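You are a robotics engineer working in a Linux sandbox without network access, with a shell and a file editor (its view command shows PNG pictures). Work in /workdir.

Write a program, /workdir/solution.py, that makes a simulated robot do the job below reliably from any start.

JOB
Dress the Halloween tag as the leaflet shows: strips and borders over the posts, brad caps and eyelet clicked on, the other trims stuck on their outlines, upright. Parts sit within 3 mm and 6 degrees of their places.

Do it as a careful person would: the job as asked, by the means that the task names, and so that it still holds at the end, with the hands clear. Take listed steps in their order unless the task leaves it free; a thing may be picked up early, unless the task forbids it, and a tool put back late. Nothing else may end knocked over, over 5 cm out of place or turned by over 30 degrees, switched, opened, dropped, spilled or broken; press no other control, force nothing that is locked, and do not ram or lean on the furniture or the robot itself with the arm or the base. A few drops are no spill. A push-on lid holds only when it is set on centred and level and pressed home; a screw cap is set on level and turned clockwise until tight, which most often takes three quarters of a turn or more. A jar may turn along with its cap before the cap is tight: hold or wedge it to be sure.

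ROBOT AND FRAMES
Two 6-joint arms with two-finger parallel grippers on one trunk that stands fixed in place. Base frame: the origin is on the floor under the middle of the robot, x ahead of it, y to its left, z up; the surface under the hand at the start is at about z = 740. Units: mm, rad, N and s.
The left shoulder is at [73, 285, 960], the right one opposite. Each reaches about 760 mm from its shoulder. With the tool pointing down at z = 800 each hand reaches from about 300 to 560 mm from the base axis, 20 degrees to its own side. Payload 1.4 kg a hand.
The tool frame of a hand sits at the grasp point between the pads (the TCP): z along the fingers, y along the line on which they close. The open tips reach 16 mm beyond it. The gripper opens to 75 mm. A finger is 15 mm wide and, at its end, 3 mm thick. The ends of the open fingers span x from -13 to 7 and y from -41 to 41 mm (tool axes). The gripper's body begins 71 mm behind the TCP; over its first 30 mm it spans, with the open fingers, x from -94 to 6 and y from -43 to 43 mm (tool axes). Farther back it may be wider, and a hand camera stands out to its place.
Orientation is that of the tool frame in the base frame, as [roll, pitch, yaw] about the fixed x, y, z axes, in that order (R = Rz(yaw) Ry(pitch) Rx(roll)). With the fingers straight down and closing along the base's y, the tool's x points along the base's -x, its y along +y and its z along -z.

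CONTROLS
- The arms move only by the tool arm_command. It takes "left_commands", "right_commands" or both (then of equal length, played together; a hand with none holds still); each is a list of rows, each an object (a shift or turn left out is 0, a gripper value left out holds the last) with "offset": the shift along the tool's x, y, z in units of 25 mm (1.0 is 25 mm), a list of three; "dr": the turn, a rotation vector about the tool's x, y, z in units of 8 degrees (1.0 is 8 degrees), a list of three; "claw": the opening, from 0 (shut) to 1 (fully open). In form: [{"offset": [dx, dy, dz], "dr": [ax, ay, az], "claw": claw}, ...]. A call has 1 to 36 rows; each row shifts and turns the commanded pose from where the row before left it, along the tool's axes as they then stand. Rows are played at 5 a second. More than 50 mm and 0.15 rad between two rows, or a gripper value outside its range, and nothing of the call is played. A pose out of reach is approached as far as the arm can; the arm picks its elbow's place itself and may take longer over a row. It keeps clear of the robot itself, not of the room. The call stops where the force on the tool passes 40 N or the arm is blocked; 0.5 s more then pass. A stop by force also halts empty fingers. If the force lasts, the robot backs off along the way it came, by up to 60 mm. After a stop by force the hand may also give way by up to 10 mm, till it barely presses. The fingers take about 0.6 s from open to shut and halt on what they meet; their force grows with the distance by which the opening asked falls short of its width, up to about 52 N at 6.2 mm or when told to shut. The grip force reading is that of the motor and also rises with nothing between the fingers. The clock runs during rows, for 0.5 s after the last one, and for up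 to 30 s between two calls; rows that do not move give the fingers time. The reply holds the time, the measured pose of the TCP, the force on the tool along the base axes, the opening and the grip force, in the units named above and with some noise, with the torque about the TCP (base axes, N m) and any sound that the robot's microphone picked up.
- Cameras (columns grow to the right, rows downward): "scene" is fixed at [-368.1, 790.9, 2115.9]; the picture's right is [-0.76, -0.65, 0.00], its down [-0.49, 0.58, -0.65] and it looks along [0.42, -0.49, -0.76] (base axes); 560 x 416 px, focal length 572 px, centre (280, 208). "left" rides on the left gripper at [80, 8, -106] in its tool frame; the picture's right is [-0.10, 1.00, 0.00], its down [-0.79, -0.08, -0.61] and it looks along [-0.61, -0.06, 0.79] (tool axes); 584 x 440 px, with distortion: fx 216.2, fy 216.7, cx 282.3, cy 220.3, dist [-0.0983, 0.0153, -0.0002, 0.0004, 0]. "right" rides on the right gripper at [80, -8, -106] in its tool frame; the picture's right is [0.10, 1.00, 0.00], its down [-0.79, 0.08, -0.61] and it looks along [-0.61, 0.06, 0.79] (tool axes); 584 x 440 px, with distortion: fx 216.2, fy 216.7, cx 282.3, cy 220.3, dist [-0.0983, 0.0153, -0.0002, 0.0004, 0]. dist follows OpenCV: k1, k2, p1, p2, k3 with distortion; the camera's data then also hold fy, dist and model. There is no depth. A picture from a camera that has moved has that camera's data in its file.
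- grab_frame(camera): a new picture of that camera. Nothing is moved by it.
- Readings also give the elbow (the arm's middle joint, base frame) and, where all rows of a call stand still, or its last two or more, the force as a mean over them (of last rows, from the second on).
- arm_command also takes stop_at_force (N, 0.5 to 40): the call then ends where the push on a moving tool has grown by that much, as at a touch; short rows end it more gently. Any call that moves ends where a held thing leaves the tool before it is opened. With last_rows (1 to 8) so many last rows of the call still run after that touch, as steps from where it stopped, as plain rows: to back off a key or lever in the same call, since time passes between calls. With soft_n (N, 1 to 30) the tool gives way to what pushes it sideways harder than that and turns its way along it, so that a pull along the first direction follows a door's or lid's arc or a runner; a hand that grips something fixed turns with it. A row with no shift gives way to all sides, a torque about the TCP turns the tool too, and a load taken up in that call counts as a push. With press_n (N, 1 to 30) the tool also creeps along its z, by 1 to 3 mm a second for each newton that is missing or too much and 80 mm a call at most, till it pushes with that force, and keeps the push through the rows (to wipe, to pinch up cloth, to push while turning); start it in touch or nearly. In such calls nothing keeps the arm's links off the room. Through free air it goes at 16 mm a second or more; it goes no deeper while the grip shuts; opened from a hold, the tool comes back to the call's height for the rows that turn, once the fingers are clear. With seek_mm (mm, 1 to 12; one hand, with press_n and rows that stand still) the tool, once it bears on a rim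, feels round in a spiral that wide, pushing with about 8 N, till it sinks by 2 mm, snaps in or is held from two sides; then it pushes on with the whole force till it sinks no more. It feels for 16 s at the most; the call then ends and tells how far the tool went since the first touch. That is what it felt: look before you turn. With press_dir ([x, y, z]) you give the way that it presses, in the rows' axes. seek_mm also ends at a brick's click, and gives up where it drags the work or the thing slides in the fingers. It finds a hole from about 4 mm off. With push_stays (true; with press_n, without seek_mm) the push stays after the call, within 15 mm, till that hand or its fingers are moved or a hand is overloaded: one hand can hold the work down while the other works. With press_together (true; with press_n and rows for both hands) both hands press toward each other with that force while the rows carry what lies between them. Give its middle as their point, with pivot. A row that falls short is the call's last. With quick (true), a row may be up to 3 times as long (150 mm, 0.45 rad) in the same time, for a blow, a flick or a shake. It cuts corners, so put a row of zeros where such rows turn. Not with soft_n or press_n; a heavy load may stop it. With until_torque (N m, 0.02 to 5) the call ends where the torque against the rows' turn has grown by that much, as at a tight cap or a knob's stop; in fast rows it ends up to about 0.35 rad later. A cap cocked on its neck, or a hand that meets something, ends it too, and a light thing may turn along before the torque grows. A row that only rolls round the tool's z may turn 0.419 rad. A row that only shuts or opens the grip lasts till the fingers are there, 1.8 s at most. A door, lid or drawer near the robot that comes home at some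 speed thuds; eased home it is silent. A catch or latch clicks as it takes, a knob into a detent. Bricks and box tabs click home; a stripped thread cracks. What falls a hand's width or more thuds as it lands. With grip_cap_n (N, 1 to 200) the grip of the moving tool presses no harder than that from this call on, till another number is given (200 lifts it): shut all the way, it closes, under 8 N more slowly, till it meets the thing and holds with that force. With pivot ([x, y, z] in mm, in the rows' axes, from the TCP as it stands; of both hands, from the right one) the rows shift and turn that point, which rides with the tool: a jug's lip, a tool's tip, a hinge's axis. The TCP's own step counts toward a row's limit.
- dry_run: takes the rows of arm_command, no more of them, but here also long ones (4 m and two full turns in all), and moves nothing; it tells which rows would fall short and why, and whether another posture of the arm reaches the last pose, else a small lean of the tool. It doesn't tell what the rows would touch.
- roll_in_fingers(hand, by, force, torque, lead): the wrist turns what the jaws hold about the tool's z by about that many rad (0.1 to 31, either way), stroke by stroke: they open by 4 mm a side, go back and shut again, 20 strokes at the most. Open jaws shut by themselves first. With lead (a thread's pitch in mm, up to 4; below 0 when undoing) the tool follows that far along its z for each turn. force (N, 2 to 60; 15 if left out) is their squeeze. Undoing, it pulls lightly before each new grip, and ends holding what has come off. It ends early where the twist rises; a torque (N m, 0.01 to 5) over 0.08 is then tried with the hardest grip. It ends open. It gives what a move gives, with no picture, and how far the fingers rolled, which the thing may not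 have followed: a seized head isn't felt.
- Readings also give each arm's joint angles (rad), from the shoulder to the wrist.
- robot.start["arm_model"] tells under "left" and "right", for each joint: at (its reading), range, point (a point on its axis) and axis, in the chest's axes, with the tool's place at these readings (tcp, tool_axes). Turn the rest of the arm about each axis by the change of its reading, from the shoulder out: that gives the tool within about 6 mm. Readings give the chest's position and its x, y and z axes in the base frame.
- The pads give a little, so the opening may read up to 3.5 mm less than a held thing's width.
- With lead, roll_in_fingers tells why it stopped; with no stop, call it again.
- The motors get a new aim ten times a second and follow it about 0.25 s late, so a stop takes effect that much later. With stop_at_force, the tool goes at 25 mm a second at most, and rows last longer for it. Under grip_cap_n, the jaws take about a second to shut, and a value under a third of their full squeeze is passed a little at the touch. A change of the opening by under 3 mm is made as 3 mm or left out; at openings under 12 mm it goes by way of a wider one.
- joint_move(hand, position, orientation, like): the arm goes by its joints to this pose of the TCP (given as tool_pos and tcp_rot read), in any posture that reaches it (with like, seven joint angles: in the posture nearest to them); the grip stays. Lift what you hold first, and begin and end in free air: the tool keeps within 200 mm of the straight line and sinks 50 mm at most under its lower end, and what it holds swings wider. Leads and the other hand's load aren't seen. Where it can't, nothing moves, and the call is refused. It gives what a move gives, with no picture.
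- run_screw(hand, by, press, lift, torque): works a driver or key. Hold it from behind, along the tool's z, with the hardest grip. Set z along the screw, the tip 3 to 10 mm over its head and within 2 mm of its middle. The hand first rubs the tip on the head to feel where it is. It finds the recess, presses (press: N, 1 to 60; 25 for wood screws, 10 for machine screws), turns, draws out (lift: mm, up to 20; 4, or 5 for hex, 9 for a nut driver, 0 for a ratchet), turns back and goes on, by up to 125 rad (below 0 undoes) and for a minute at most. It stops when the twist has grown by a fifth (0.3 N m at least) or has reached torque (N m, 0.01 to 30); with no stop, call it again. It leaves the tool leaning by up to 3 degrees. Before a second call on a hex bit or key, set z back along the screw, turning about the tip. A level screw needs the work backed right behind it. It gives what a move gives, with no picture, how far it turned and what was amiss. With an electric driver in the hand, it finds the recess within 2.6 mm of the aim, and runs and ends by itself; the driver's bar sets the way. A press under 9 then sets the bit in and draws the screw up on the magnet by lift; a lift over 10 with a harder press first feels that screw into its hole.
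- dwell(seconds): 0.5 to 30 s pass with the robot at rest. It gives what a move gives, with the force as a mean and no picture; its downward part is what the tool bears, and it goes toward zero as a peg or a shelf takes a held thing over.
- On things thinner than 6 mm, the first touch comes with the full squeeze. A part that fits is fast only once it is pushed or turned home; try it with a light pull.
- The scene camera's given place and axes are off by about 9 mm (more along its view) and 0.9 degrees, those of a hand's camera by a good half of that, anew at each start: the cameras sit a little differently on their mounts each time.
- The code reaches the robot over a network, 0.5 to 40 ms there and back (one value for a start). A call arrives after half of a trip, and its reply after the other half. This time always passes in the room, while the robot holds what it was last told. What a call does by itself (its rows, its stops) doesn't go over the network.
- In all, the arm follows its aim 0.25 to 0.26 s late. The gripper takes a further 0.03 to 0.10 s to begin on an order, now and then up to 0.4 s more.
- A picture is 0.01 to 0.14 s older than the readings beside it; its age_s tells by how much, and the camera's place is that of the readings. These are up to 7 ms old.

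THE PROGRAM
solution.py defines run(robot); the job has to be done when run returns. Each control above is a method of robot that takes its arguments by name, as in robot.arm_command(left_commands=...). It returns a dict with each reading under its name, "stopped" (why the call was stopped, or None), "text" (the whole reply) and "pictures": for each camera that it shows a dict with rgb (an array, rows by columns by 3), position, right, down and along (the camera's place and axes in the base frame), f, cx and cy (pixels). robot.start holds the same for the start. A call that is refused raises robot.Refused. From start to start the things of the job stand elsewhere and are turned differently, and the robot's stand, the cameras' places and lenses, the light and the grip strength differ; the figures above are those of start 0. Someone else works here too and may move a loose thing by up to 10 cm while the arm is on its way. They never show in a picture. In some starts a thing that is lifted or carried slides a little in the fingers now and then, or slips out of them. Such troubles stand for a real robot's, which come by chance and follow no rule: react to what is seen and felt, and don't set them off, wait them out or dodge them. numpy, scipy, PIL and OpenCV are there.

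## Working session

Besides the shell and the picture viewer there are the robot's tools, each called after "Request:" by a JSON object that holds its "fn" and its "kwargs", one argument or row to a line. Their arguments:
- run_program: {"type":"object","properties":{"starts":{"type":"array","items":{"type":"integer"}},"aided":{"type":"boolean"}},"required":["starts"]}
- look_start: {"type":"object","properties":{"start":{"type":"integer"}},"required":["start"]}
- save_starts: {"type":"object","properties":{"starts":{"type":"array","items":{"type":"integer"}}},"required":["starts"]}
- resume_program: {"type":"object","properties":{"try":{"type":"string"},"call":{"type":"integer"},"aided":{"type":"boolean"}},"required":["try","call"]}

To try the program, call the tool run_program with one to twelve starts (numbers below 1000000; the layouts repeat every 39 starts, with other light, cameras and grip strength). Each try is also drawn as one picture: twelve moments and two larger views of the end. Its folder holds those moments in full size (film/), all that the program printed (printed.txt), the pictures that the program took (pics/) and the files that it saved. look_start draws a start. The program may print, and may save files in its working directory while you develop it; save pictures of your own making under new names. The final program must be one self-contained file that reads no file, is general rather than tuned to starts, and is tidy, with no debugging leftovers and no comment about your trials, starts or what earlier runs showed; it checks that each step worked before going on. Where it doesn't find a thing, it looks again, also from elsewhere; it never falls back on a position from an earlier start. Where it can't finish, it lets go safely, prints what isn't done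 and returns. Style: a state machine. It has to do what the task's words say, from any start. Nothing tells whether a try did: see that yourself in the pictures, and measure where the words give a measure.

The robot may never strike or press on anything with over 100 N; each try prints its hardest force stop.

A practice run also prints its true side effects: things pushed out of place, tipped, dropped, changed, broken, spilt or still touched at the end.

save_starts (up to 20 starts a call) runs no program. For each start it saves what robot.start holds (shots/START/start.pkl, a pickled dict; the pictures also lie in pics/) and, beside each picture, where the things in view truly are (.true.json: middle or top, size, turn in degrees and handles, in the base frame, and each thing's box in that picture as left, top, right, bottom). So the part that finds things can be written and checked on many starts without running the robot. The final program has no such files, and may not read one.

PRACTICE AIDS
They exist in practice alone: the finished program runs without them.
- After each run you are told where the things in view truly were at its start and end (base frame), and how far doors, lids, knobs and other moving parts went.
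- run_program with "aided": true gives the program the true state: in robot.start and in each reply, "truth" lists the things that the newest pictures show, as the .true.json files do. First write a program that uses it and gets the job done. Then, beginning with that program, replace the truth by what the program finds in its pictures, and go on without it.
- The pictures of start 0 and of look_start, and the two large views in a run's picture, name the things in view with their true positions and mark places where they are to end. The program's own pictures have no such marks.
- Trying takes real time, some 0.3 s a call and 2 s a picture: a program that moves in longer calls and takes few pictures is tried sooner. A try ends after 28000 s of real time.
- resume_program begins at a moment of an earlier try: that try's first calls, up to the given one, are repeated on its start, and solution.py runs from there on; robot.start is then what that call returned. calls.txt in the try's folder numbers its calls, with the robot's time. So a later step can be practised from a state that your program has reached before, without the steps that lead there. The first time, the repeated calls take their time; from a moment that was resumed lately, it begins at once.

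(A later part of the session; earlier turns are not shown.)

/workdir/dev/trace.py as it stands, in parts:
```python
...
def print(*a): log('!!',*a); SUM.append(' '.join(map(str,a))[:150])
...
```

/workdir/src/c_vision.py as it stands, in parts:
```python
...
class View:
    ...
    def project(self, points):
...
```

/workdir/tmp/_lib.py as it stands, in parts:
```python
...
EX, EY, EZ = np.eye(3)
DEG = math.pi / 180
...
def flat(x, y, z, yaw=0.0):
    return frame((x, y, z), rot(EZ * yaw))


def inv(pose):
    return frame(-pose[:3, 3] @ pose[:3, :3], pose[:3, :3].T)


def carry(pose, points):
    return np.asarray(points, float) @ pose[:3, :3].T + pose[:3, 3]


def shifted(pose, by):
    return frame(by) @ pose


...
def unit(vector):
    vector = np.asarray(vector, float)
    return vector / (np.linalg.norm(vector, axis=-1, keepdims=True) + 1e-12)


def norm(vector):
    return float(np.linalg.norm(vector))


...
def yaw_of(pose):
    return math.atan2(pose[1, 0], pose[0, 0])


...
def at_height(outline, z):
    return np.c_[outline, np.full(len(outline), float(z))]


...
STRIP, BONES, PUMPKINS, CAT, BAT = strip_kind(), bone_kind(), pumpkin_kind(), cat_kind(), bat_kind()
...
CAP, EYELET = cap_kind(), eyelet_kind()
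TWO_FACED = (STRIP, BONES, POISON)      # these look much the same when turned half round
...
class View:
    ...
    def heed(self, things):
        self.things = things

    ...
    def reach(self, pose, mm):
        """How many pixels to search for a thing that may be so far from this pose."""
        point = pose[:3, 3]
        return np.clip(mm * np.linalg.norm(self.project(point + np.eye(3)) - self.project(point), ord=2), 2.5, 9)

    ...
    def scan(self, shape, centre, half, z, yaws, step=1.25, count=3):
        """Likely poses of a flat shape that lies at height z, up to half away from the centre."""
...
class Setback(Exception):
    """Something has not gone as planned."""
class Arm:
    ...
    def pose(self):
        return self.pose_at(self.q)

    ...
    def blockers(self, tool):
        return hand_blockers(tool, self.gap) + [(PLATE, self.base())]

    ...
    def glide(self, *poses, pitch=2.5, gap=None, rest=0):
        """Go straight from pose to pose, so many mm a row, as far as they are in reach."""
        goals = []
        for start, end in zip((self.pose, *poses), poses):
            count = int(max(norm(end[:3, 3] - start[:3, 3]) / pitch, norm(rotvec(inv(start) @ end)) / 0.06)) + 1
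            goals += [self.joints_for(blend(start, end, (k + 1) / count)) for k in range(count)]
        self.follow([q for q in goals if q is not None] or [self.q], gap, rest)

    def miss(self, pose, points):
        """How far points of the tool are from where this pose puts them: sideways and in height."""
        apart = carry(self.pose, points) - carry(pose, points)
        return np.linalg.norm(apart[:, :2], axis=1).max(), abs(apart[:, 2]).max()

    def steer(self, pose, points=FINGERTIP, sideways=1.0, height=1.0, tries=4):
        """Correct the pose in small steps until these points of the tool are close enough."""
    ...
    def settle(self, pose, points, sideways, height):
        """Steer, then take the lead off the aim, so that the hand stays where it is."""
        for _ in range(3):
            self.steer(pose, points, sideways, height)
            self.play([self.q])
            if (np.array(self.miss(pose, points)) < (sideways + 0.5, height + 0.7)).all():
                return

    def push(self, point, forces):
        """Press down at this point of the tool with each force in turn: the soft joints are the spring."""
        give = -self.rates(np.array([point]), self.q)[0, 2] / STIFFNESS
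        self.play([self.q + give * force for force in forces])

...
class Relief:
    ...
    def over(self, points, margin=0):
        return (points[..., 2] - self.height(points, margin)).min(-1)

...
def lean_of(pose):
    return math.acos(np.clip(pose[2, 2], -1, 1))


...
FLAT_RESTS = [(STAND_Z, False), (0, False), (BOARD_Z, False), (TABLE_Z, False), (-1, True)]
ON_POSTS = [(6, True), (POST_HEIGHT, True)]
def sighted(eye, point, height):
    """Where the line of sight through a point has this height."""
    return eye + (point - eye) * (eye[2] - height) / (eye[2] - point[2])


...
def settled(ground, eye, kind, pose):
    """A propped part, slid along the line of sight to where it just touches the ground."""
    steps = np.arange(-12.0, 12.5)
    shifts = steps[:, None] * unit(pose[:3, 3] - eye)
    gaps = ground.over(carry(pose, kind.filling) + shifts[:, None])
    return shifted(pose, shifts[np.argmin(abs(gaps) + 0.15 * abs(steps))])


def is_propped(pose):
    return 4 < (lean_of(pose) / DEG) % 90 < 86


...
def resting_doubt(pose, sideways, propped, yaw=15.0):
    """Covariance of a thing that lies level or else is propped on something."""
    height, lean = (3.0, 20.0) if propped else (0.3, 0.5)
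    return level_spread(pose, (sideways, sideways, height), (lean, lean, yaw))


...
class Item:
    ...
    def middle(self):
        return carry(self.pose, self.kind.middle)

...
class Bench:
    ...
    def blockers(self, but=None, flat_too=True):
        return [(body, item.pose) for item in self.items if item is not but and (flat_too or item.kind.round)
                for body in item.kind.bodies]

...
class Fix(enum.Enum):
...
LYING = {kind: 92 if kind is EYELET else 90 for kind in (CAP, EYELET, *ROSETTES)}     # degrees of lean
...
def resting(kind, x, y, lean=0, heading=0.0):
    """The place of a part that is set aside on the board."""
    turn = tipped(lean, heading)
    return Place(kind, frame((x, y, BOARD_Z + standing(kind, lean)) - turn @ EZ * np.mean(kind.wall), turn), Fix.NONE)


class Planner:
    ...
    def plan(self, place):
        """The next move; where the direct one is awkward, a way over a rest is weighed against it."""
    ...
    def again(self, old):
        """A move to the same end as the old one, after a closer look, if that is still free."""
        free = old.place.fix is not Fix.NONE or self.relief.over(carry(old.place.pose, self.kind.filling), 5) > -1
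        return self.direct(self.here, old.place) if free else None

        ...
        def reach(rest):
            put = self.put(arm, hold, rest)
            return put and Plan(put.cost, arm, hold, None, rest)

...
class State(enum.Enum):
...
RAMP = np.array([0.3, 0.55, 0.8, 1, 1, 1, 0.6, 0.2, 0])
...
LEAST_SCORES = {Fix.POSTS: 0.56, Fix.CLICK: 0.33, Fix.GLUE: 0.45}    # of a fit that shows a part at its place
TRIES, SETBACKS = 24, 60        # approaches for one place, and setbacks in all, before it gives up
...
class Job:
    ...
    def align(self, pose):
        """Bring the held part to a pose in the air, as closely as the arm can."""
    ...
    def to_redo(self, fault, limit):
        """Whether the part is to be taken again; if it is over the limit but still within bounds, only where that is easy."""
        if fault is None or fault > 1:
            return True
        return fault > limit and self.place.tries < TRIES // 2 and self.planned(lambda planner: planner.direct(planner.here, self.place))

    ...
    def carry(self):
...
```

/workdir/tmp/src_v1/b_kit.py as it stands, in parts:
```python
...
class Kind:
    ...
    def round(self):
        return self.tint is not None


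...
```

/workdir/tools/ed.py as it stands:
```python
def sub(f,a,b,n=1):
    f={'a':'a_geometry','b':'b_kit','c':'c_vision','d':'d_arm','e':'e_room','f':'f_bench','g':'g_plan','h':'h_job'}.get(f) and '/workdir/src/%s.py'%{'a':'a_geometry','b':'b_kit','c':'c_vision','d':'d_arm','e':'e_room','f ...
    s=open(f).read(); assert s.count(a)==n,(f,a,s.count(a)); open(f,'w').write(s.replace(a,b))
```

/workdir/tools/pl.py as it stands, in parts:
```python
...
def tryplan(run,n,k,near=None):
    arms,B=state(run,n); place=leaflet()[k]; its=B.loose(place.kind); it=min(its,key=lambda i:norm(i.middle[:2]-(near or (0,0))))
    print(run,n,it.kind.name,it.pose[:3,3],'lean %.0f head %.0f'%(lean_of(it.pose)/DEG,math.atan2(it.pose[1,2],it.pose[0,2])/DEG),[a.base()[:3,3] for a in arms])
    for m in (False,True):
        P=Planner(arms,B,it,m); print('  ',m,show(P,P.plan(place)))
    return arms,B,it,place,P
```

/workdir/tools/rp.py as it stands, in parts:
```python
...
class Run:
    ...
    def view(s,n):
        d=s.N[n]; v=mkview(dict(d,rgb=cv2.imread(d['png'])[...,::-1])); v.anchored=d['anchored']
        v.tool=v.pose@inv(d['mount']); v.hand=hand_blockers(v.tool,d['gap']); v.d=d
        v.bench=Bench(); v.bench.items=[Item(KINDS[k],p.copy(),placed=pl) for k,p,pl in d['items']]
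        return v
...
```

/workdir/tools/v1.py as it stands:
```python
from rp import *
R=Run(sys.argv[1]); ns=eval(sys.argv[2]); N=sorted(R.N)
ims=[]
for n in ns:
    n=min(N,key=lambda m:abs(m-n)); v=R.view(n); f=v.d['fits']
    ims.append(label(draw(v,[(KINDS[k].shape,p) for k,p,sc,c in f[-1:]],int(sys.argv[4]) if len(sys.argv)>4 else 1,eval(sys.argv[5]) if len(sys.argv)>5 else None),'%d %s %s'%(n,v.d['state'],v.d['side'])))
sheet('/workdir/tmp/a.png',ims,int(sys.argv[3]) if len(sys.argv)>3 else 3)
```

```bash
cd /workdir && f() { grep "APPROACH\|!!\|confirm\|fault\|SLOW\|SEARCH" | cut -c1-135; }; echo == 660; awk '/APPROACH brad/{f=1} /APPROACH cat/{f=0} f' runs/051_start660/trace.txt | f; echo == 639; awk '/APPROACH eyelet/{f=1} /INSPECT/{f=0} f' runs/051_start639/trace.txt | f; echo == 633; awk '/APPROACH cat/{f=1} /APPROACH bat/{f=0} /APPROACH poison/{f=1} /APPROACH orange/{f=0} f' runs/051_start633/trace.txt | f; echo == 654;  awk '/APPROACH poison/{f=1} /APPROACH venom/{f=0} f' runs/051_start654/trace.txt | grep -v steer | cut -c1-135 | head -16; sed -n 18,32p src/c_vision.py
```

```text
== 660
[145 t186 r286 c11] APPROACH brad cap left at [-207.9   49.9    5.2] 45/-8/0 gap 30 cost 3.5 to CLICK [76. 50.  6.]
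     confirm True brad cap [-206.7   49.8  -13. ] lean 0 yaw 51 
[178 t230 r343 c12] APPROACH brad cap left at [ -97.6 -214.1   13.2] -60/8/0 gap 30 cost 2.7 to CLICK [ 76. -50.   6.]
     confirm True brad cap [ -98.1 -214.2   -5. ] lean 0 yaw 87 
[216 t275 r413 c13] APPROACH brad cap left at [-102.7 -264.5   12.3] 45/0/0 gap 30 cost 2.8 to CLICK [-100.   50.    6.]
     confirm True brad cap [-102.8 -262.9   -5. ] lean 0 yaw -43 
[246 t318 r476 c15] APPROACH brad cap right at [-174.1 -354.9    6.8] -15/-33/0 gap 30 cost 18.6 to NONE [-103.9 -102.2    2.8]
     confirm True brad cap [-182.5 -351.3   -1. ] lean 180 yaw -51 
[273 t358 r536 c16] APPROACH brad cap right at [-107.9 -111.7   15.3] 19/34/15 gap 22 cost 17.5 to NONE [-100. -100.   -5.]
     confirm True brad cap [ -97.2 -101.7    2.8] lean 90 yaw -150 
[276 t363 r542 c17] APPROACH brad cap right at [-108.  -107.9   11.9] 30/48/0 gap 30 cost 7.6 to NONE [-100. -100.   -5.]
     confirm True brad cap [ -97.5 -101.4    2.8] lean 90 yaw -145 
[301 t400 r595 c18] SEARCH 
[305 t410 r609 c20] APPROACH brad cap right at [ -98.  -104.5   14.8] -45/-33/0 gap 30 cost 19.0 to NONE [-103.9 -102.2    2.8]
     confirm True brad cap [-102.4  -99.1    7. ] lean 180 yaw -24 
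[330 t446 r664 c27] APPROACH brad cap right at [-103.8 -108.1   11.6] 9/0/0 gap 30 cost 12.4 to NONE [ -96.1 -102.2    2.8]
     confirm True brad cap [-102.8 -107.1    2.8] lean 90 yaw 31 
[333 t459 r679 c28] APPROACH brad cap left at [ -92.8 -101.    12.8] 31/-26/0 gap 30 cost 10.6 to NONE [-100. -100.   -5.]
     confirm True brad cap [-103.3 -107.7    2.8] lean 90 yaw 29 
[366 t506 r750 c29] APPROACH brad cap left at [-103.3  -96.9   12.2] -45/0/0 gap 30 cost 2.5 to CLICK [-100.  -50.    6.]
     confirm True brad cap [-102.7  -98.    -5. ] lean 0 yaw 100 
!! Setback in grip: stopped in row 5 (left hand): the held thing left the tool; the commanded pose is now the measured one
[381 t527 r776 c29] SEARCH 
[384 t529 r779 c29] APPROACH brad cap left at [-103.2  -98.    12.3] -90/0/0 gap 30 cost 2.8 to CLICK [-100.  -50.    6.]
     confirm True brad cap [-103.5  -98.6   -5. ] lean 0 yaw 64 
== 639
[679 t807 r1743 c25] APPROACH eyelet left at [-191.2 -140.8    8.4] 9/0/2 gap 32 cost 25.2 to NONE [-102.   -96.5    4.3]
     confirm True eyelet [-190.9 -128.5   -3.7] lean 92 yaw -95 
[705 t854 r1803 c26] APPROACH eyelet right at [ -95.2 -109.5   14.7] -60/-33/0 gap 32 cost 10.5 to CLICK [104.   0.   0.]
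     confirm True eyelet [-102.2  -96.4    4.3] lean 92 yaw -63 
== 633
[339 t477 r746 c32] APPROACH cat picture left at [-40.  230.   19.3] 90/0/0 gap 68 cost 14.5 to NONE [-100.  150.   -5.]
     confirm True cat picture [-39.  229.2   3.1] lean 0 yaw -0 
[362 t512 r796 c34] APPROACH cat picture right at [-104.   146.    12.3] 45/44/0 gap 68 cost 11.2 to GLUE [33.  0.  0.]
     confirm True cat picture [-101.   150.7   -5.1] lean 0 yaw -45 
     fault cat picture 0.45 
     fault cat picture 0.54 
     fault cat picture 0.52 
[451 t639 r1178 c39] APPROACH poison label right at [  92.7 -190.    21.4] 0/28/0 gap 50 cost 10.7 to NONE [ -20. -180.   -5.]
     confirm True poison label [  96.2 -190.     3. ] lean 1 yaw 0 
!! Setback in carry: the poison label sits badly in the fingers
[489 t688 r1240 c41] SEARCH 
[492 t692 r1245 c42] APPROACH poison label right at [  92.3 -191.9   20.9] -1/27/0 gap 50 cost 12.6 to NONE [  50. -200.   -5.]
     confirm True poison label [  94.4 -191.6    2.5] lean 1 yaw 0 
[517 t723 r1289 c42] APPROACH poison label right at [  48.4 -201.6   13.7] 45/28/0 gap 44 cost 5.3 to GLUE [-20.   20.5   0. ]
     confirm True poison label [  50.2 -199.3   -4.7] lean 0 yaw -45 
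     fault poison label 0.2 
   SLOW call 549 91 s for 2.4
     fault poison label 0.2 
     fault poison label 0.18 
[559 t776 r1632 c44] APPROACH venom label right at [  92.7 -270.    21.4] 0/28/0 gap 51 cost 9.3 to NONE [  20. -100.   -5.]
     confirm True venom label [  96.1 -270.8    3.2] lean 0 yaw 1 
[584 t809 r1672 c45] APPROACH venom label right at [ 22.  -98.   15.2] 45/22/0 gap 39 cost 4.5 to GLUE [-20.  -20.5   0. ]
     confirm True venom label [  20.3 -101.9   -5.1] lean 0 yaw -45 
     fault venom label 0.14 
     fault venom label 0.17 
     fault venom label 0.16 
== 654
[390 t506 r952 c22] APPROACH poison label right at [  95.  -193.9   21.2] 90/34/0 gap 44 cost 7.8 to GLUE [-20.   20.5   0. ]
   look #395 r tag=0.73/105 d[-0.8  0.3 -0.9] tool [  95.6 -194.5   45. ] 90/34/0
     confirm True poison label [  95.7 -190.8    2.9] lean 0 yaw 0 
[395 t518 r967 c23] REACH 
   look #400 r tag=0.71/65 d[-0.4  0.2 -0.3] tool [  96.3 -194.4   21. ] 90/34/0
     fit poison label 0.92/0.82/73 moved [ 0.  -1.  -0.1] -> [  95.8 -191.8    2.8] lean 0.2 yaw 0.0
[401 t525 r976 c23] GRIP 
!! Setback in grip: the fingers have not closed on the poison label
[402 t529 r981 c23] RECOVER 
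[404 t531 r984 c23] CHOOSE 
[404 t531 r984 c23] APPROACH poison label right at [  95.8 -194.8   21.1] 90/34/0 gap 44 cost 9.8 to GLUE [-20.   20.5   0. ]
   look #407 r tag=0.75/94 d[-0.8  0.2 -0.5] tool [  92.5 -194.8   39.1] 90/34/1
     confirm True poison label [  95.8 -191.1    2.8] lean 0 yaw 0 
[407 t535 r990 c24] REACH 
   look #410 r tag=0.67/59 d[0.4 0.1 0.5] tool [  95.  -194.5   20.8] 90/34/0
     fit poison label 0.94/0.85/74 moved [-0.  -0.3 -0. ] -> [  95.8 -191.4    2.8] lean 0.1 yaw 0.1
class Fit:
    pose: np.ndarray        # in the tag's frame
    cov: np.ndarray         # in the thing's own axes
    score: float            # share of the probes in view that found their edge
    count: int              # how many did
    weakest: float = 0.0    # that share among those that face along x, or along y

    @property
    def sure(self):
        return self.score > 0.45 and self.weakest > 0.35 and self.count >= 15


class View:
    """One picture of a hand camera, with the camera's place and what stands in its way."""
```

View /workdir/runs/051_start660/film.png

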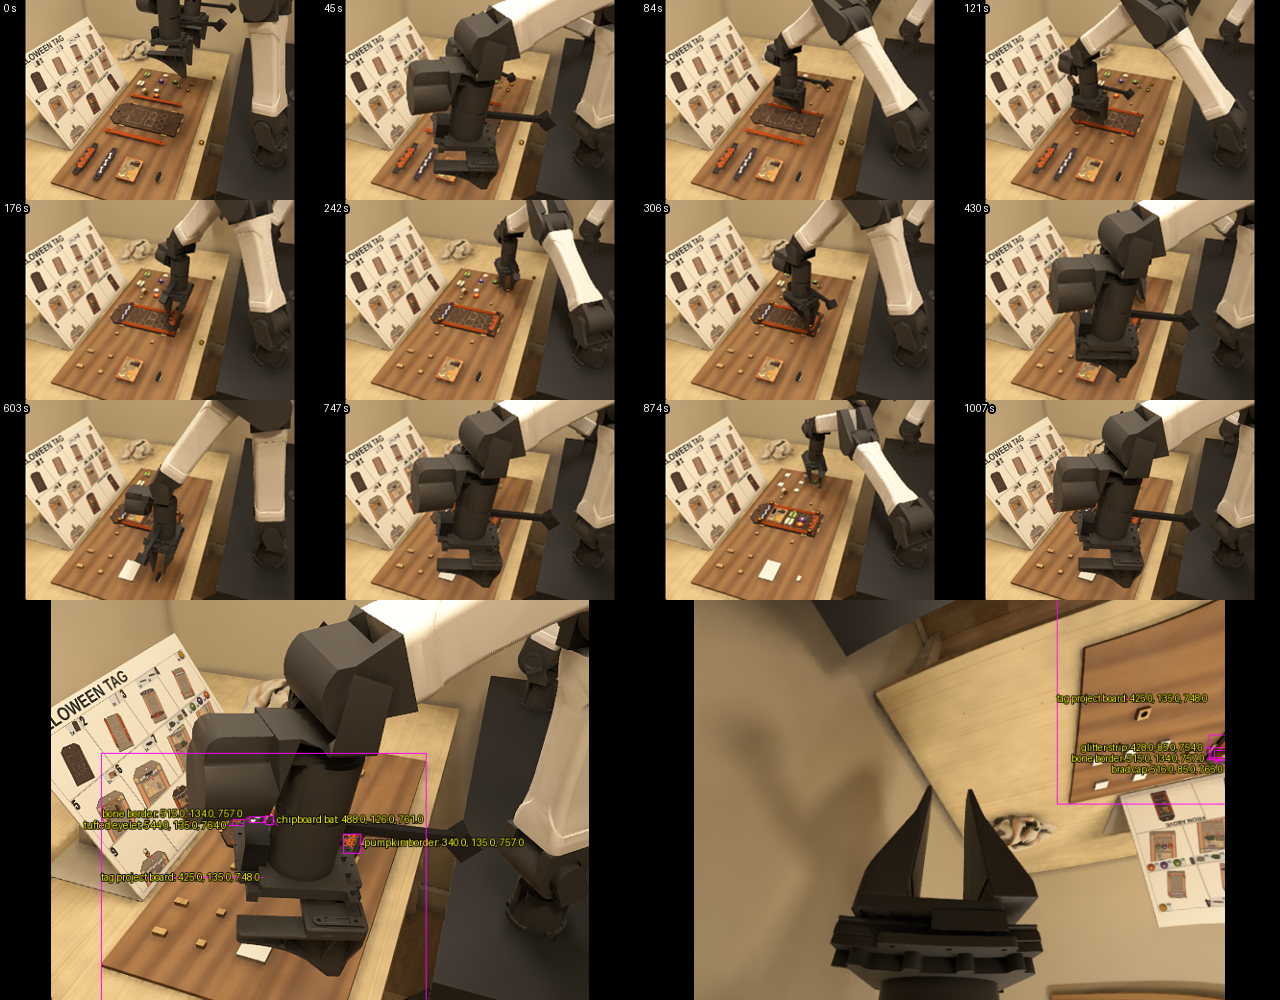

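```bash
cd /workdir && cat tools/rp.py tools/pl.py | head -60; grep -h "APPROACH bat" runs/04[0-9]_*/trace.txt runs/051_*/trace.txt | awk '{print $11,$12,$13,$14,$15,$16}' | grep -o "[-0-9]*/[-0-9]*/[-0-9]* gap [0-9]*" | sort | uniq -c | sort -k1 -n -r | head -30; sed -n 120,135p src/b_kit.py; grep -n "class Kind" -A22 src/b_kit.py
```

```text
from lib import *
KINDS={k.name:k for k in (STRIP,BONES,PUMPKINS,CAT,BAT,POISON,VENOM,*ROSETTES,CAP,EYELET)}
class Run:
    def __init__(s,name):
        s.dir=sorted(glob.glob(f'/workdir/runs/{name}*'))[0]; s.V=pickle.load(open(s.dir+'/views.pkl','rb'))
        P=[p for p in sorted(glob.glob(s.dir+'/pics/*.png'),key=lambda p:int(p.split('/')[-1].split('_')[0])) if '/000_' not in p]
        for v,p in zip(s.V,P): v['png']=p; assert v['side'] in p,(p,v['n'])
        s.N={v['n']:v for v in s.V}
    def view(s,n):
        d=s.N[n]; v=mkview(dict(d,rgb=cv2.imread(d['png'])[...,::-1])); v.anchored=d['anchored']
        v.tool=v.pose@inv(d['mount']); v.hand=hand_blockers(v.tool,d['gap']); v.d=d
        v.bench=Bench(); v.bench.items=[Item(KINDS[k],p.copy(),placed=pl) for k,p,pl in d['items']]
        return v
    def shown(s,n,scale=3,crop=None):
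        v=s.view(n); f=v.d['fits']
        it=[(KINDS[k].shape,p) for k,p,sc,c in f[-1:]]
        return label(draw(v,it,scale,crop),'%d %s'%(n,v.d['state']))
def ytr(T):
    y=T[:3,1]; roll=math.asin(y[2]); yaw=math.atan2(-y[0],y[1]); M=(spin(2,yaw)@spin(0,roll)).T@T[:3,:3]; return '%d/%d/%d'%(round(yaw/DEG),round(math.atan2(M[0,2],-M[2,2])/DEG),round(roll/DEG))
from rp import *
class Rb:
    def __init__(s,n): s.start=pickle.load(open(f'/workdir/shots/{n}/start.pkl','rb'))
def state(run,n):
    R=Run(run); rb=Rb(0); arms=[Arm(rb,'left'),Arm(rb,'right')]
    for a in arms:
        d=[v for v in R.V if v['side']==a.side and v['n']<=n][-1]; a.errors,a.from_base,a.given_mount,a.q=d['errors'].copy(),d['from_base'],d['given_mount'],d['q']; a.parked=d['n']!=n
    i=[k for k,v in enumerate(R.V) if v['n']==n][0]; d=R.V[min(i+1,len(R.V)-1)]
    B=Bench(); B.items=[Item(KINDS[k],p.copy(),placed=pl) for k,p,pl in d['items']]
    return arms,B
def show(P,plan):
    if not plan: return None
    put=P.put(plan.arm,plan.hold,plan.place)
    return '%s c%.1f pick %s %s gap %.0f q3 %.2f -> %s %s lean %.0f put %s q3 %.2f'%(plan.arm.side,plan.cost,plan.pick.tool[:3,3],ytr(plan.pick.tool),plan.pick.gap,plan.arm.joints_for(plan.pick.tool)[2],plan.place.fix.name,plan.place.pose[:3,3],lean_of(plan.place.pose)/DEG,ytr(put.tool),plan.arm.joints_for(put.tool)[2])
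def tryplan(run,n,k,near=None):
    arms,B=state(run,n); place=leaflet()[k]; its=B.loose(place.kind); it=min(its,key=lambda i:norm(i.middle[:2]-(near or (0,0))))
    print(run,n,it.kind.name,it.pose[:3,3],'lean %.0f head %.0f'%(lean_of(it.pose)/DEG,math.atan2(it.pose[1,2],it.pose[0,2])/DEG),[a.base()[:3,3] for a in arms])
    for m in (False,True):
        P=Planner(arms,B,it,m); print('  ',m,show(P,P.plan(place)))
    return arms,B,it,place,P
     13 0/22/0 gap 49
      7 -90/8/0 gap 26
      7 -90/0/0 gap 26
      5 0/34/0 gap 49
      4 0/44/0 gap 49
      3 0/16/0 gap 49
      2 90/22/0 gap 26
      2 1/22/0 gap 49
      2 0/28/0 gap 49
      1 92/15/1 gap 49
      1 90/0/0 gap 26
      1 8/24/-4 gap 49
      1 37/18/-1 gap 49
      1 3/-19/9 gap 49
      1 0/8/0 gap 49
      1 0/39/0 gap 49
      1 0/19/15 gap 49
      1 -96/49/6 gap 38
      1 -2/34/0 gap 49
      1 -1/22/0 gap 49
                  [edge(outline, 3, -RED, 2.5)])
    grips = [(0, y, 0, 20) for y in (0, 18, -18, 27, -27)] + [(0, y, 0, 15) for y in (51, -51)]
    return Kind("bone border", shape, outline, 3, grips, PURPLE_HUE, tips=-1.0, anchors=np.array([50 * EY, -50 * EY]))


def pumpkin_kind():
    wide = mirrored(4.2, 0, 3.6, 5.8, 0.3, 9.3, -4, 10.6, -8, 9.7, -11.2, 6.6, -12.3, 0)
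    tall = mirrored(7.4, 0, 7.1, 4, 4, 7, -2, 8.4, -7, 7.6, -11, 4.7, -12.3, 0)
    outline = np.r_[pairs(15.3, -29, 13.7, 15, 10.5, 36), mirrored(6.6, 38, 6.6, 60, -9.2, 60, -9.2, 40, -14.3, 40)]
    rim = edge(outline, 3, -RED, 2.5)
    bodies = np.concatenate([edge(body + (0, y), 3, RED, room=5)
                             for body, y in ((wide, 28.6), (tall, 9.5), (wide, -9.4), (tall, -28.7))])
    clear = (abs(bodies[:, 7]) < 0.8) | (abs(bodies[:, 1]) > 35)
    eyes = [edge(ring(1, 12) * (2.6, 1.5) + (-0.1, y), 3, -RED, room=3) for y in (12.5, 6.4, -25.6, -31.6)]
    shape = Shape([bodies[clear], *eyes, *holes((0, 50), (0, -50))], [rim[abs(rim[:, 1]) > 41]])
    grips = [(0, y, 0, 29) for y in (9, -29)] + [(-1.3, y, 0, 16) for y in (51, -51)]
57:class Kind:
58-    """A sort of part.  Its own frame lies at the middle of its underside, x toward the tag's top."""
59-    name: str
60-    shape: Shape
61-    outline: np.ndarray
62-    height: float
63-    grips: list = field(default_factory=list)       # x, y, heading of the closing line (degrees), width
64-    hue: tuple = None                               # its strongest colour
65-    bodies: list = None                             # the room that it takes, as convex bodies
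66-    wall: tuple = None                              # the heights between which the pads can hold it
67-    tips: float = 2.0                               # how far the fingertips stay above its underside
68-    squeeze: float = 15.0                           # N
69-    anchors: np.ndarray = None                      # the points that must meet their place: holes, stem or corners
70-
71-    def __post_init__(self):
72-        self.bodies = self.bodies or [Solid(prism(self.outline, 0, self.height))]
73-        self.corners = np.concatenate([body.corners for body in self.bodies])
74-        self.radius = float(np.linalg.norm(self.outline, axis=1).max())
75-        self.round = not self.grips
76-        self.middle = EZ * self.height / 2
77-        self.wall = self.wall or (0, self.height)
78-        if self.anchors is None:
79-            self.anchors = np.zeros((1, 3)) if self.round else at_height(ring(self.radius * 0.7, 4), 0)
```

```bash
cd /workdir && cat > tools/s1.py <<'EOF'
# every confirm of a flat part: the candidates of seek
from rp import *
import sys,re
def cands(b,view,item,centre):
    kind, eye, ground, results = item.kind, view.pose[:3, 3], b.ground(but=item), []
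    view.heed(b.blockers(but=item))
    step = min(3.0 / kind.radius, 0.15)
    count = int(math.pi / step / (2 if kind in TWO_FACED else 1))
    guesses = [(item.pose, is_propped(item.pose))]
    for found in view.scan(kind.shape, centre, 115, -1.0, yaw_of(item.pose) + np.arange(-count, count + 1) * step):
        for level, propped in FLAT_RESTS + ON_POSTS * bool(kind.tips < 0 and abs(found[1, 3]) < 80):
            top = sighted(eye, found[:3, 3] + EZ * kind.height, level + kind.height)
            guesses.append((flat(*top[:2], level, yaw_of(found)), propped))
    for k,(guess, propped) in enumerate(guesses):
        if abs(ground.over(carry(guess, kind.filling * 0.9))) < (12 if propped else 1.6):
            fit = view.fit(kind.shape, guess, resting_doubt(guess, 3.0, propped, 4.0), view.reach(guess, 3.0))
            if fit.sure or k==0: results.append((fit.count*fit.score*(0.85 if propped else 1),'%s%s %.2f/%.2f/%d (%d,%d,%d) l%d y%d'%('L'*(k==0),'P'*propped,fit.score,fit.weakest,fit.count,*fit.pose[:3,3],lean_of(fit.pose)/DEG,yaw_of(fit.pose)/DEG)))
    return results
for run,ns in (('051_start654',(337,340,343,346)),('051_start633',(418,434,437,440)),('051_start625',(365,368,371,376))):
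    R=Run(run); print(run,[v['n'] for v in R.V if ns[0]-3<=v['n']<=ns[-1]+3])
    for n in ns:
        n=min(R.N,key=lambda m:abs(m-n)); v=R.view(n); it=[i for i in v.bench.items if i.kind is BAT][0]
        r=cands(v.bench,v,it,it.pose[:3,3]); print(' ',n,it.pose[:3,3].round(),' | '.join(t for _,t in [x for x in r if x[1][0]=='L']+sorted(r,reverse=True)[:4]))
EOF
cd tools && cat lib.py | head -12; time python s1.py
```

```text
import sys,glob,pickle,time
sys.path.insert(0,'/workdir/tools')
src=''.join(open(f).read() for f in sorted(glob.glob('/workdir/src/*.py')))
open('/workdir/tmp/_lib.py','w').write(src)
exec(compile(src,'/workdir/tmp/_lib.py','exec'))
np.set_printoptions(precision=2,suppress=True,linewidth=200)
def save(f,im): cv2.imwrite(f,np.clip(im,0,255).astype(np.uint8)[...,::-1] if im.ndim==3 else np.clip(im,0,255).astype(np.uint8))
def draw(view,items,s=3,crop=None,reach=1.5):
    im=cv2.resize(np.clip(view.rgb,0,255).astype(np.uint8),None,fx=s,fy=s,interpolation=cv2.INTER_CUBIC); allp=[]
    for shape,pose in items:
        rows=view.probes(shape,pose)
        if not len(rows): continue
051_start654 [334, 337, 340, 343, 346, 349]
  337 [-124.  230.    3.] L 0.86/0.82/62 (-123,229,3) l0 y0 | P 0.94/0.93/68 (-73,214,1) l30 y10 | L 0.86/0.82/62 (-123,229,3) l0 y0 |  0.86/0.82/62 (-123,229,3) l0 y0 | P 0.92/0.90/66 (-124,229,3) l5 y0
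  340 [-71. 214.  -0.] LP 0.53/0.52/38 (-68,214,3) l67 y22 | LP 0.53/0.52/38 (-68,214,3) l67 y22
  343 [-70. 213.   7.] LP 0.02/0.06/1 (-71,212,6) l70 y23 | P 0.81/0.79/58 (-123,231,3) l15 y0 |  0.71/0.70/51 (-123,230,3) l0 y-1 | LP 0.02/0.06/1 (-71,212,6) l70 y23
  346 [-123.  231.    6.] LP 0.93/0.91/67 (-125,229,6) l1 y1 |  0.88/0.87/63 (-122,229,3) l0 y0 | LP 0.93/0.91/67 (-125,229,6) l1 y1 | P 0.92/0.89/66 (-123,229,4) l2 y1
051_start633 [418, 421, 426, 434, 437, 440, 443]
  418 [-124.  230.    3.] L 0.89/0.85/64 (-123,229,3) l0 y0 | L 0.89/0.85/64 (-123,229,3) l0 y0 |  0.89/0.85/64 (-123,229,3) l0 y0 | P 0.90/0.87/65 (-124,229,3) l2 y0
  434 [-123.  229.    3.] L 0.18/0.19/13 (-123,228,3) l0 y1 | P 0.78/0.77/56 (-73,212,0) l27 y-10 | P 0.72/0.66/52 (-114,224,0) l22 y37 |  0.50/0.50/36 (-119,226,2) l0 y37 | L 0.18/0.19/13 (-123,228,3) l0 y1
  437 [-71. 212.  -1.] LP 0.12/0.11/9 (-69,212,0) l36 y-9 | P 0.82/0.79/54 (-111,223,0) l25 y36 |  0.62/0.61/43 (-108,225,-4) l0 y37 | LP 0.12/0.11/9 (-69,212,0) l36 y-9
  440 [-112.  222.    3.] LP 0.79/0.79/57 (-113,221,0) l22 y36 | P 0.85/0.84/61 (-113,221,0) l21 y28 | LP 0.79/0.79/57 (-113,221,0) l22 y36 |  0.49/0.48/35 (-107,224,-5) l0 y33
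051_start625 [365, 368, 371, 376]
  365 [ 51. -12.   5.] L 0.42/0.38/30 (50,-9,5) l0 y0 | P 1.00/1.00/36 (133,-118,-3) l31 y-171 | L 0.42/0.38/30 (50,-9,5) l0 y0
  368 [ 131. -117.   -2.] LP 0.44/0.41/28 (133,-117,1) l43 y-169 | P 0.67/0.64/24 (40,-72,-4) l32 y-87 | LP 0.44/0.41/28 (133,-117,1) l43 y-169
  371 [ 40. -77.  -2.] LP 0.01/0.04/1 (39,-76,-1) l33 y-89 | P 0.91/0.81/51 (-54,-66,0) l41 y-101 | P 0.83/0.80/52 (42,-67,1) l36 y105 | LP 0.01/0.04/1 (39,-76,-1) l33 y-89
  376 [-53. -68.   2.] LP 0.00/0.02/0 (-53,-67,2) l41 y-101 | LP 0.00/0.02/0 (-53,-67,2) l41 y-101
real	0m1.706s
user	0m1.685s
sys	0m0.116s
```

```bash
cd /workdir/tools && python v1.py 051_start633 "[426,434,437,443]" 2 1 "(584,440)" && echo ok
```

```text
ok
```

View /workdir/tmp/a.png

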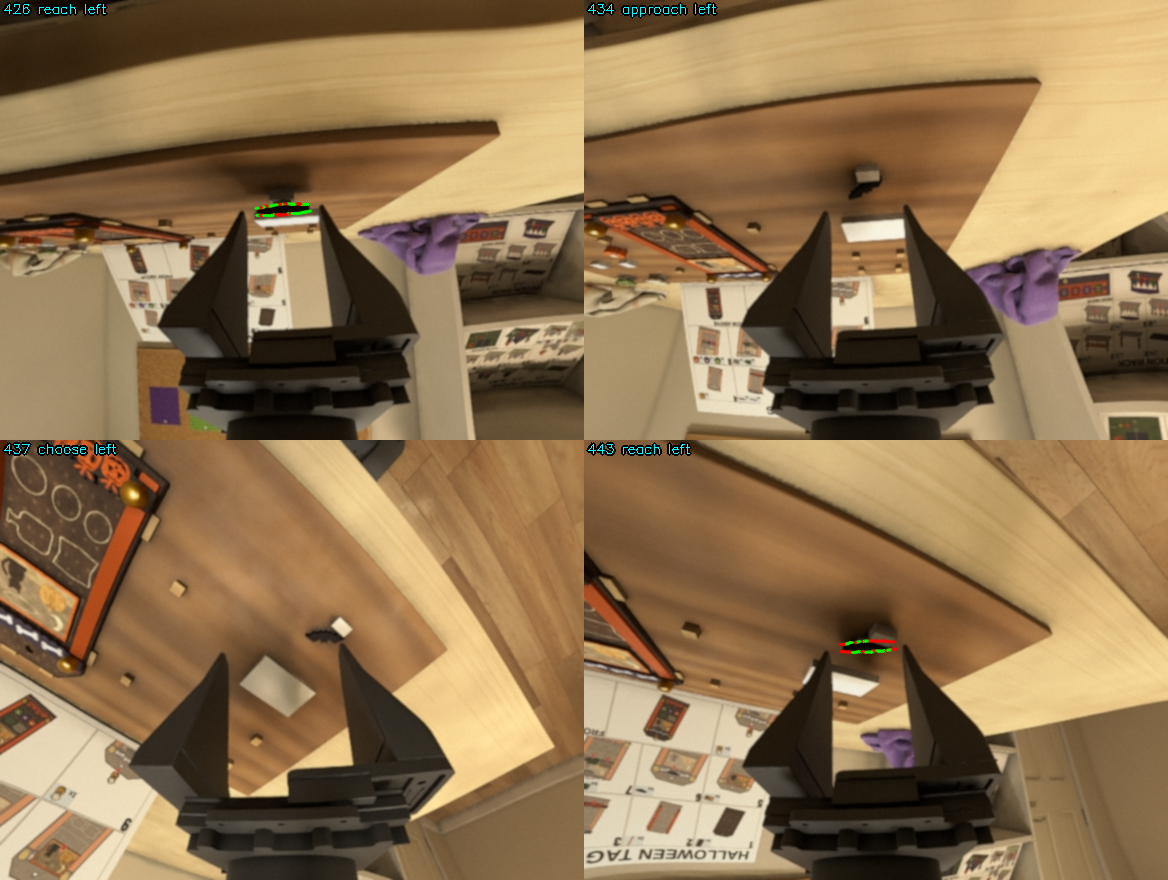

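```bash
cd /workdir/tools && python - <<'EOF'
import re
s=open('s1.py').read()
s=s.replace("l%d y%d'%(","l%d y%d c%.2f b%d'%(").replace("yaw_of(fit.pose)/DEG)))","yaw_of(fit.pose)/DEG,fit.pose[:3,2]@unit(eye-fit.pose[:3,3]),br(view,fit.pose,kind))))")
s=s.replace("def cands(","def br(v,pose,kind):\n    uv=v.project(carry(pose,at_height(kind.outline*0.45,kind.height)))\n    uv=uv[0] if isinstance(uv,tuple) else uv\n    uv=np.clip(uv.round().astype(int),0,(583,439)); return np.median(v.rgb[uv[:,1],uv[:,0]].mean(1))\ndef cands(")
open('s1.py','w').write(s)
EOF
grep -n "def " ../src/c_vision.py; python s1.py | cut -c1-260
```

```text
26:    def sure(self):
33:    def __init__(self, picture):
41:    def heed(self, things):
44:    def project(self, points):
54:    def rays(self, pixels):
60:    def on_plane(self, pixels, z):
64:    def reach(self, pose, mm):
70:    def layers(self):
75:    def sample(self, pixels, soft=False):
81:    def sees(self, points, margin=1.0):
94:    def silhouette(self, solid, pose):
111:    def probes(self, shape, pose):
128:    def measure(self, rows, pose, reach):
166:    def fit(self, shape, guess, cov, reach=5.0, start=None):
189:    def best_fit(self, shape, guess, cov, reach):
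191:        def merit(fit):
201:    def section(self, plane, half, step):
210:    def shadow(self, plane, size, step, bodies):
220:    def scan(self, shape, centre, half, z, yaws, step=1.25, count=3):
229:        def slopes(tint):
234:        def answer(tint, heading):
254:    def hollow(self, pose):
262:    def board_hue(self):
268:    def likeness(self, image, hue):
273:    def patches(self, known):
291:    def __init__(self, view, point, hue, pale_bodies):
310:    def match(self, kind, turn):
051_start654 [334, 337, 340, 343, 346, 349]
  337 [-124.  230.    3.] L 0.86/0.82/62 (-123,229,3) l0 y0 c0.70 b10 | P 0.94/0.93/68 (-73,214,1) l30 y10 c0.07 b56 | L 0.86/0.82/62 (-123,229,3) l0 y0 c0.70 b10 |  0.86/0.82/62 (-123,229,3) l0 y0 c0.70 b10 | P 0.92/0.90/66 (-124,229,3) l5 y0 c0.62 b10
  340 [-71. 214.  -0.] LP 0.53/0.52/38 (-68,214,3) l67 y22 c0.05 b86 | LP 0.53/0.52/38 (-68,214,3) l67 y22 c0.05 b86
  343 [-70. 213.   7.] LP 0.02/0.06/1 (-71,212,6) l70 y23 c0.03 b96 | P 0.81/0.79/58 (-123,231,3) l15 y0 c1.00 b51 |  0.71/0.70/51 (-123,230,3) l0 y-1 c0.98 b51 | LP 0.02/0.06/1 (-71,212,6) l70 y23 c0.03 b96
  346 [-123.  231.    6.] LP 0.93/0.91/67 (-125,229,6) l1 y1 c0.75 b20 |  0.88/0.87/63 (-122,229,3) l0 y0 c0.74 b21 | LP 0.93/0.91/67 (-125,229,6) l1 y1 c0.75 b20 | P 0.92/0.89/66 (-123,229,4) l2 y1 c0.74 b21
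051_start633 [418, 421, 426, 434, 437, 440, 443]
  418 [-124.  230.    3.] L 0.89/0.85/64 (-123,229,3) l0 y0 c0.67 b11 | L 0.89/0.85/64 (-123,229,3) l0 y0 c0.67 b11 |  0.89/0.85/64 (-123,229,3) l0 y0 c0.67 b11 | P 0.90/0.87/65 (-124,229,3) l2 y0 c0.64 b11
  434 [-123.  229.    3.] L 0.18/0.19/13 (-123,228,3) l0 y1 c0.66 b12 | P 0.78/0.77/56 (-73,212,0) l27 y-10 c0.09 b99 | P 0.72/0.66/52 (-114,224,0) l22 y37 c0.37 b14 |  0.50/0.50/36 (-119,226,2) l0 y37 c0.65 b12 | L 0.18/0.19/13 (-123,228,3) l0 y1 c0.66 b12
  437 [-71. 212.  -1.] LP 0.12/0.11/9 (-69,212,0) l36 y-9 c0.53 b54 | P 0.82/0.79/54 (-111,223,0) l25 y36 c0.69 b39 |  0.62/0.61/43 (-108,225,-4) l0 y37 c0.92 b39 | LP 0.12/0.11/9 (-69,212,0) l36 y-9 c0.53 b54
  440 [-112.  222.    3.] LP 0.79/0.79/57 (-113,221,0) l22 y36 c0.41 b11 | P 0.85/0.84/61 (-113,221,0) l21 y28 c0.44 b11 | LP 0.79/0.79/57 (-113,221,0) l22 y36 c0.41 b11 |  0.49/0.48/35 (-107,224,-5) l0 y33 c0.72 b11
051_start625 [365, 368, 371, 376]
  365 [ 51. -12.   5.] L 0.42/0.38/30 (50,-9,5) l0 y0 c0.70 b16 | P 1.00/1.00/36 (133,-118,-3) l31 y-171 c-0.00 b69 | L 0.42/0.38/30 (50,-9,5) l0 y0 c0.70 b16
  368 [ 131. -117.   -2.] LP 0.44/0.41/28 (133,-117,1) l43 y-169 c0.05 b99 | P 0.67/0.64/24 (40,-72,-4) l32 y-87 c0.04 b54 | LP 0.44/0.41/28 (133,-117,1) l43 y-169 c0.05 b99
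  371 [ 40. -77.  -2.] LP 0.01/0.04/1 (39,-76,-1) l33 y-89 c0.30 b52 | P 0.91/0.81/51 (-54,-66,0) l41 y-101 c0.08 b35 | P 0.83/0.80/52 (42,-67,1) l36 y105 c0.19 b27 | LP 0.01/0.04/1 (39,-76,-1) l33 y-89 c0.30 b52
  376 [-53. -68.   2.] LP 0.00/0.02/0 (-53,-67,2) l41 y-101 c0.99 b56 | LP 0.00/0.02/0 (-53,-67,2) l41 y-101 c0.99 b56
```

```bash
cd /workdir && cat > tmp/e.py <<'EOF'
from ed import sub
# eyelet: one push while it is held aslant, then anew upright
sub('h','''        with contextlib.suppress(Setback):      # a push may end in a stop and yet have done its work
            for force in (24, 28, 32) if self.item.kind is EYELET else (19, 23, 27):
                if not arm.snapped and arm.miss(start, middle[None])[0] < 2.5:
                    arm.push(middle, RAMP * force)
        if not arm.snapped and lean_of(self.goal) > 3 * DEG:
            raise Setback(f"the {self.item.kind.name} has not clicked, and might topple if it were let go")
        return State.RELEASE
''','''        forces = (24, 28, 32) if self.item.kind is EYELET else (19, 23, 27)
        with contextlib.suppress(Setback):      # after a stop the part is let go where it stands, lest it lift the tag
            for force in forces[:1 if lean_of(self.goal) > 3 * DEG else None]:      # held aslant, more would only slide it
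                if not arm.snapped and arm.miss(start, middle[None])[0] < 2.5:
                    arm.push(middle, RAMP * force)
        return State.RELEASE
''')
# flat parts: no edge-on fits, and the known pose first
sub('f','''                if fit.sure:
                    pose = settled(ground, eye, kind, fit.pose) if propped and kind.radius < 50 else fit.pose
                    results.append((fit.count * fit.score * (0.85 if propped else 1.0), pose))
''','''                if fit.sure and fit.pose[:3, 2] @ unit(eye - fit.pose[:3, 3]) > EDGE_ON:
                    pose = settled(ground, eye, kind, fit.pose) if propped and kind.radius < 50 else fit.pose
                    results.append((fit.count * fit.score * (0.85 if propped else 1.0), pose))
''')
sub('f','''FULL_VOTE = 0.4
''','''FULL_VOTE = 0.4
EDGE_ON = 0.27          # seen flatter than this cosine, any dark line would pass for a flat part
''')
sub('g','''            cost += (kind.tips < 0) * (max(0, tilt - 28) / 3 + max(0, abs(roll) - 10) / 3)      # the camera must see the holes well
''','''            if kind.tips < 0 or kind is BAT:        # the camera must see the holes, or the wing tips, well
                cost += max(0, tilt - 28) / 3 + max(0, abs(roll) - 10) / 3
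''')
sub('g','''            yield [(resting(kind, *spot, LYING[kind], heading * DEG), upright) for heading in range(0, 360, 30)]
''','''            lying = (resting(kind, *spot, LYING[kind], heading * DEG) for heading in range(0, 360, 30))
            yield [(rest, upright) for rest in lying if norm(carry(rest.pose, EZ * 30) - carry(self.item.pose, EZ * 30)) > 15]
''')
# judging a placed part
sub('h','''LEAST_SCORES = {Fix.POSTS: 0.56, Fix.CLICK: 0.33, Fix.GLUE: 0.45}    # of a fit that shows a part at its place
''','''FAINT = (CAP, EYELET, BAT)      # at their places these hardly stand out from what is behind them
''')
sub('h','''        if not view.anchored or fit.score < LEAST_SCORES[place.fix] or not (fit.sure or place.fix is Fix.CLICK):
            return None
''','''        seen = fit.score > 0.33 if item.kind in FAINT else fit.sure and (fit.score > 0.56 or place.fix is Fix.GLUE)
        if not (seen and view.anchored):
            return None
''')
sub('h','''        return share / 1.8 if place.fix is Fix.POSTS else share     # on its posts, a part cannot be a little off
''','''        if place.fix is Fix.POSTS:
            return share / 1.8      # on its posts, a part cannot be a little off
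        return share * 0.7 if item.kind is BAT and fit.score < 0.6 else share       # a poor fit scatters
''')
# laying a trim
sub('h','''        arm, back = self.arm, inv(self.hold.pose)
        arm.glide(shifted(self.goal, EZ * 6) @ back, pitch=4)
        arm.steer(shifted(self.goal, EZ * 6) @ back, carry(self.hold.pose, self.item.kind.anchors), 2.0, 2.5)
        if self.plan.place.fix is Fix.NONE:
            arm.glide(shifted(self.goal, EZ * -0.7) @ back, pitch=1.5, rest=1)
        else:
            self.align(shifted(self.goal, EZ * 1.2))
            arm.settle(shifted(self.goal, EZ * 1.2) @ inv(self.hold.pose), carry(self.hold.pose, self.item.kind.anchors), 0.7, 1.0)
        return State.RELEASE
''','''        def over(height):
            return shifted(self.goal, EZ * height) @ inv(self.hold.pose), carry(self.hold.pose, kind.anchors)

        arm, kind, aside = self.arm, self.item.kind, self.plan.place.fix is Fix.NONE
        for _ in range(3):
            for height, sideways in ((6, 2.0),) if aside else ((kind.height + 3, 1.3), (kind.height / 2 + 2, 1.6)):
                arm.glide(over(height)[0], pitch=4 if aside else 3)     # a trim is steered in above its neighbours
                arm.steer(*over(height), sideways, 2.5)
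            if aside:
                arm.glide(over(-0.7)[0], pitch=1.5, rest=1)
                return State.RELEASE
            if arm.miss(*over(height))[1] < 3.5:
                self.align(shifted(self.goal, EZ * 1.2))
                arm.settle(*over(1.2), 0.7, 1.0)
                if max(arm.miss(*over(1.2))) < 3.5:
                    return State.RELEASE
        raise Setback(f"the {kind.name} does not come down on its outline")
''')
# going on after a place that was given up
sub('h','''        todo = [place for place in self.places if place.item is None]
        if not todo or todo[0].tries >= TRIES:
            return State.FINISH if todo else State.INSPECT
''','''        todo = self.todo()
        if not todo or todo[0].tries >= TRIES:
            return State.FINISH if todo else State.INSPECT
''')
sub('h','''    def tick_off(self):
''','''    def todo(self):
        """The places still open; one that cannot be filled is passed over, unless the caps would lock it out."""
        return [place for place in self.places if place.item is None and (place.tries < TRIES or place.fix is Fix.POSTS)]

    def tick_off(self):
''')
sub('h','''            for place in self.places:
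                fault = view and place.fix is Fix.GLUE and self.fault(view, place)
                faults.setdefault(place, []).extend([fault] if fault else [])
        for place, found in faults.items():
            self.place, self.item = place, place.item
            if place.fix is Fix.GLUE and self.to_redo(np.mean(found) if found else None, 0.9):
                print(f"The {place.kind.name} has moved; taking it again.")
                place.item.placed, place.item = False, None
        return State.FINISH if all(place.item for place in self.places) else State.CHOOSE
''','''            for place, found in faults.items():
                found += filter(None, [view and self.fault(view, place)])
        for place, found in faults.items():
            self.place, self.item = place, place.item
            if self.to_redo(np.mean(found) if found else None, 0.9):
                print(f"The {place.kind.name} has moved; taking it again.")
                place.item.placed, place.item = False, None
        return State.CHOOSE if self.todo() else State.FINISH
''')
sub('h','''        faults = {}
''','''        faults = {place: [] for place in self.places if place.item and place.fix is Fix.GLUE}
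''')
EOF
PYTHONPATH=tools python tmp/e.py && cd tools && python - <<'EOF'
from pl import *
for run,n in (('051_start633',412),('051_start627',None),('051_start625',None),('051_start654',None),('051_start631',None)):
    R=Run(run)
    if n is None or n not in R.N:
        L=open(R.dir+'/trace.txt').read().splitlines(); m=[int(l[1:].split()[0]) for l in L if 'APPROACH bat' in l][0]; n=max(k for k in R.N if k<=m)
    t=time.time(); tryplan(run,n,9); print(round(time.time()-t,1))
EOF
```

```text
051_start633 413 bat [-124.  230.    3.] lean 0 head 0 [array([-547.96,   16.68, -758.36]), array([-512.67,   12.02, -757.39])]
   False left c10.0 pick [-124.   230.    19.9] 0/0/0 gap 49 q3 1.58 -> NONE [-100.  100.   -5.] lean 0 put 45/0/0 q3 1.30
   True left c10.0 pick [-124.   230.    19.9] 0/0/0 gap 49 q3 1.58 -> NONE [-100.  100.   -5.] lean 0 put 45/0/0 q3 1.30
1.0
051_start627 397 bat [-124.  230.    3.] lean 0 head 0 [array([-527.95, -137.09, -754.21]), array([-507.13, -141.76, -757.65])]
   False left c4.4 pick [-125.15  230.     21.35] 0/22/0 gap 49 q3 2.15 -> GLUE [ 48.7 -10.    5. ] lean 0 put 0/22/0 q3 0.86
   True left c4.4 pick [-125.15  230.     21.35] 0/22/0 gap 49 q3 2.15 -> GLUE [ 48.7 -10.    5. ] lean 0 put 0/22/0 q3 0.86
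0.2
051_start625 323 bat [-124.  230.    3.] lean 0 head 0 [array([-461.69,    8.71, -757.56]), array([-458.08,   16.39, -758.8 ])]
   False left c5.8 pick [-126.25  230.     21.39] 0/28/0 gap 49 q3 2.45 -> GLUE [ 48.7 -10.    5. ] lean 0 put 0/28/0 q3 0.78
   True left c5.8 pick [-126.25  230.     21.39] 0/28/0 gap 49 q3 2.45 -> GLUE [ 48.7 -10.    5. ] lean 0 put 0/28/0 q3 0.78
0.2
051_start654 334 bat [-124.  230.    3.] lean 0 head 0 [array([-466.06,  -41.5 , -753.48]), array([-468.02,  -35.3 , -754.06])]
   False left c4.3 pick [-125.15  230.     21.35] 0/22/0 gap 49 q3 2.40 -> GLUE [ 48.7 -10.    5. ] lean 0 put 0/22/0 q3 0.89
   True left c4.3 pick [-125.15  230.     21.35] 0/22/0 gap 49 q3 2.40 -> GLUE [ 48.7 -10.    5. ] lean 0 put 0/22/0 q3 0.89
0.2
051_start631 388 bat [-124.  230.    3.] lean 0 head 0 [array([-466.01,   13.03, -758.21]), array([-465.39,   15.36, -754.61])]
   False left c7.7 pick [-126.25  230.     21.39] 0/28/0 gap 49 q3 2.43 -> GLUE [ 48.7 -10.    5. ] lean 0 put 0/28/0 q3 0.68
   True left c7.7 pick [-126.25  230.     21.39] 0/28/0 gap 49 q3 2.43 -> GLUE [ 48.7 -10.    5. ] lean 0 put 0/28/0 q3 0.68
0.2
```

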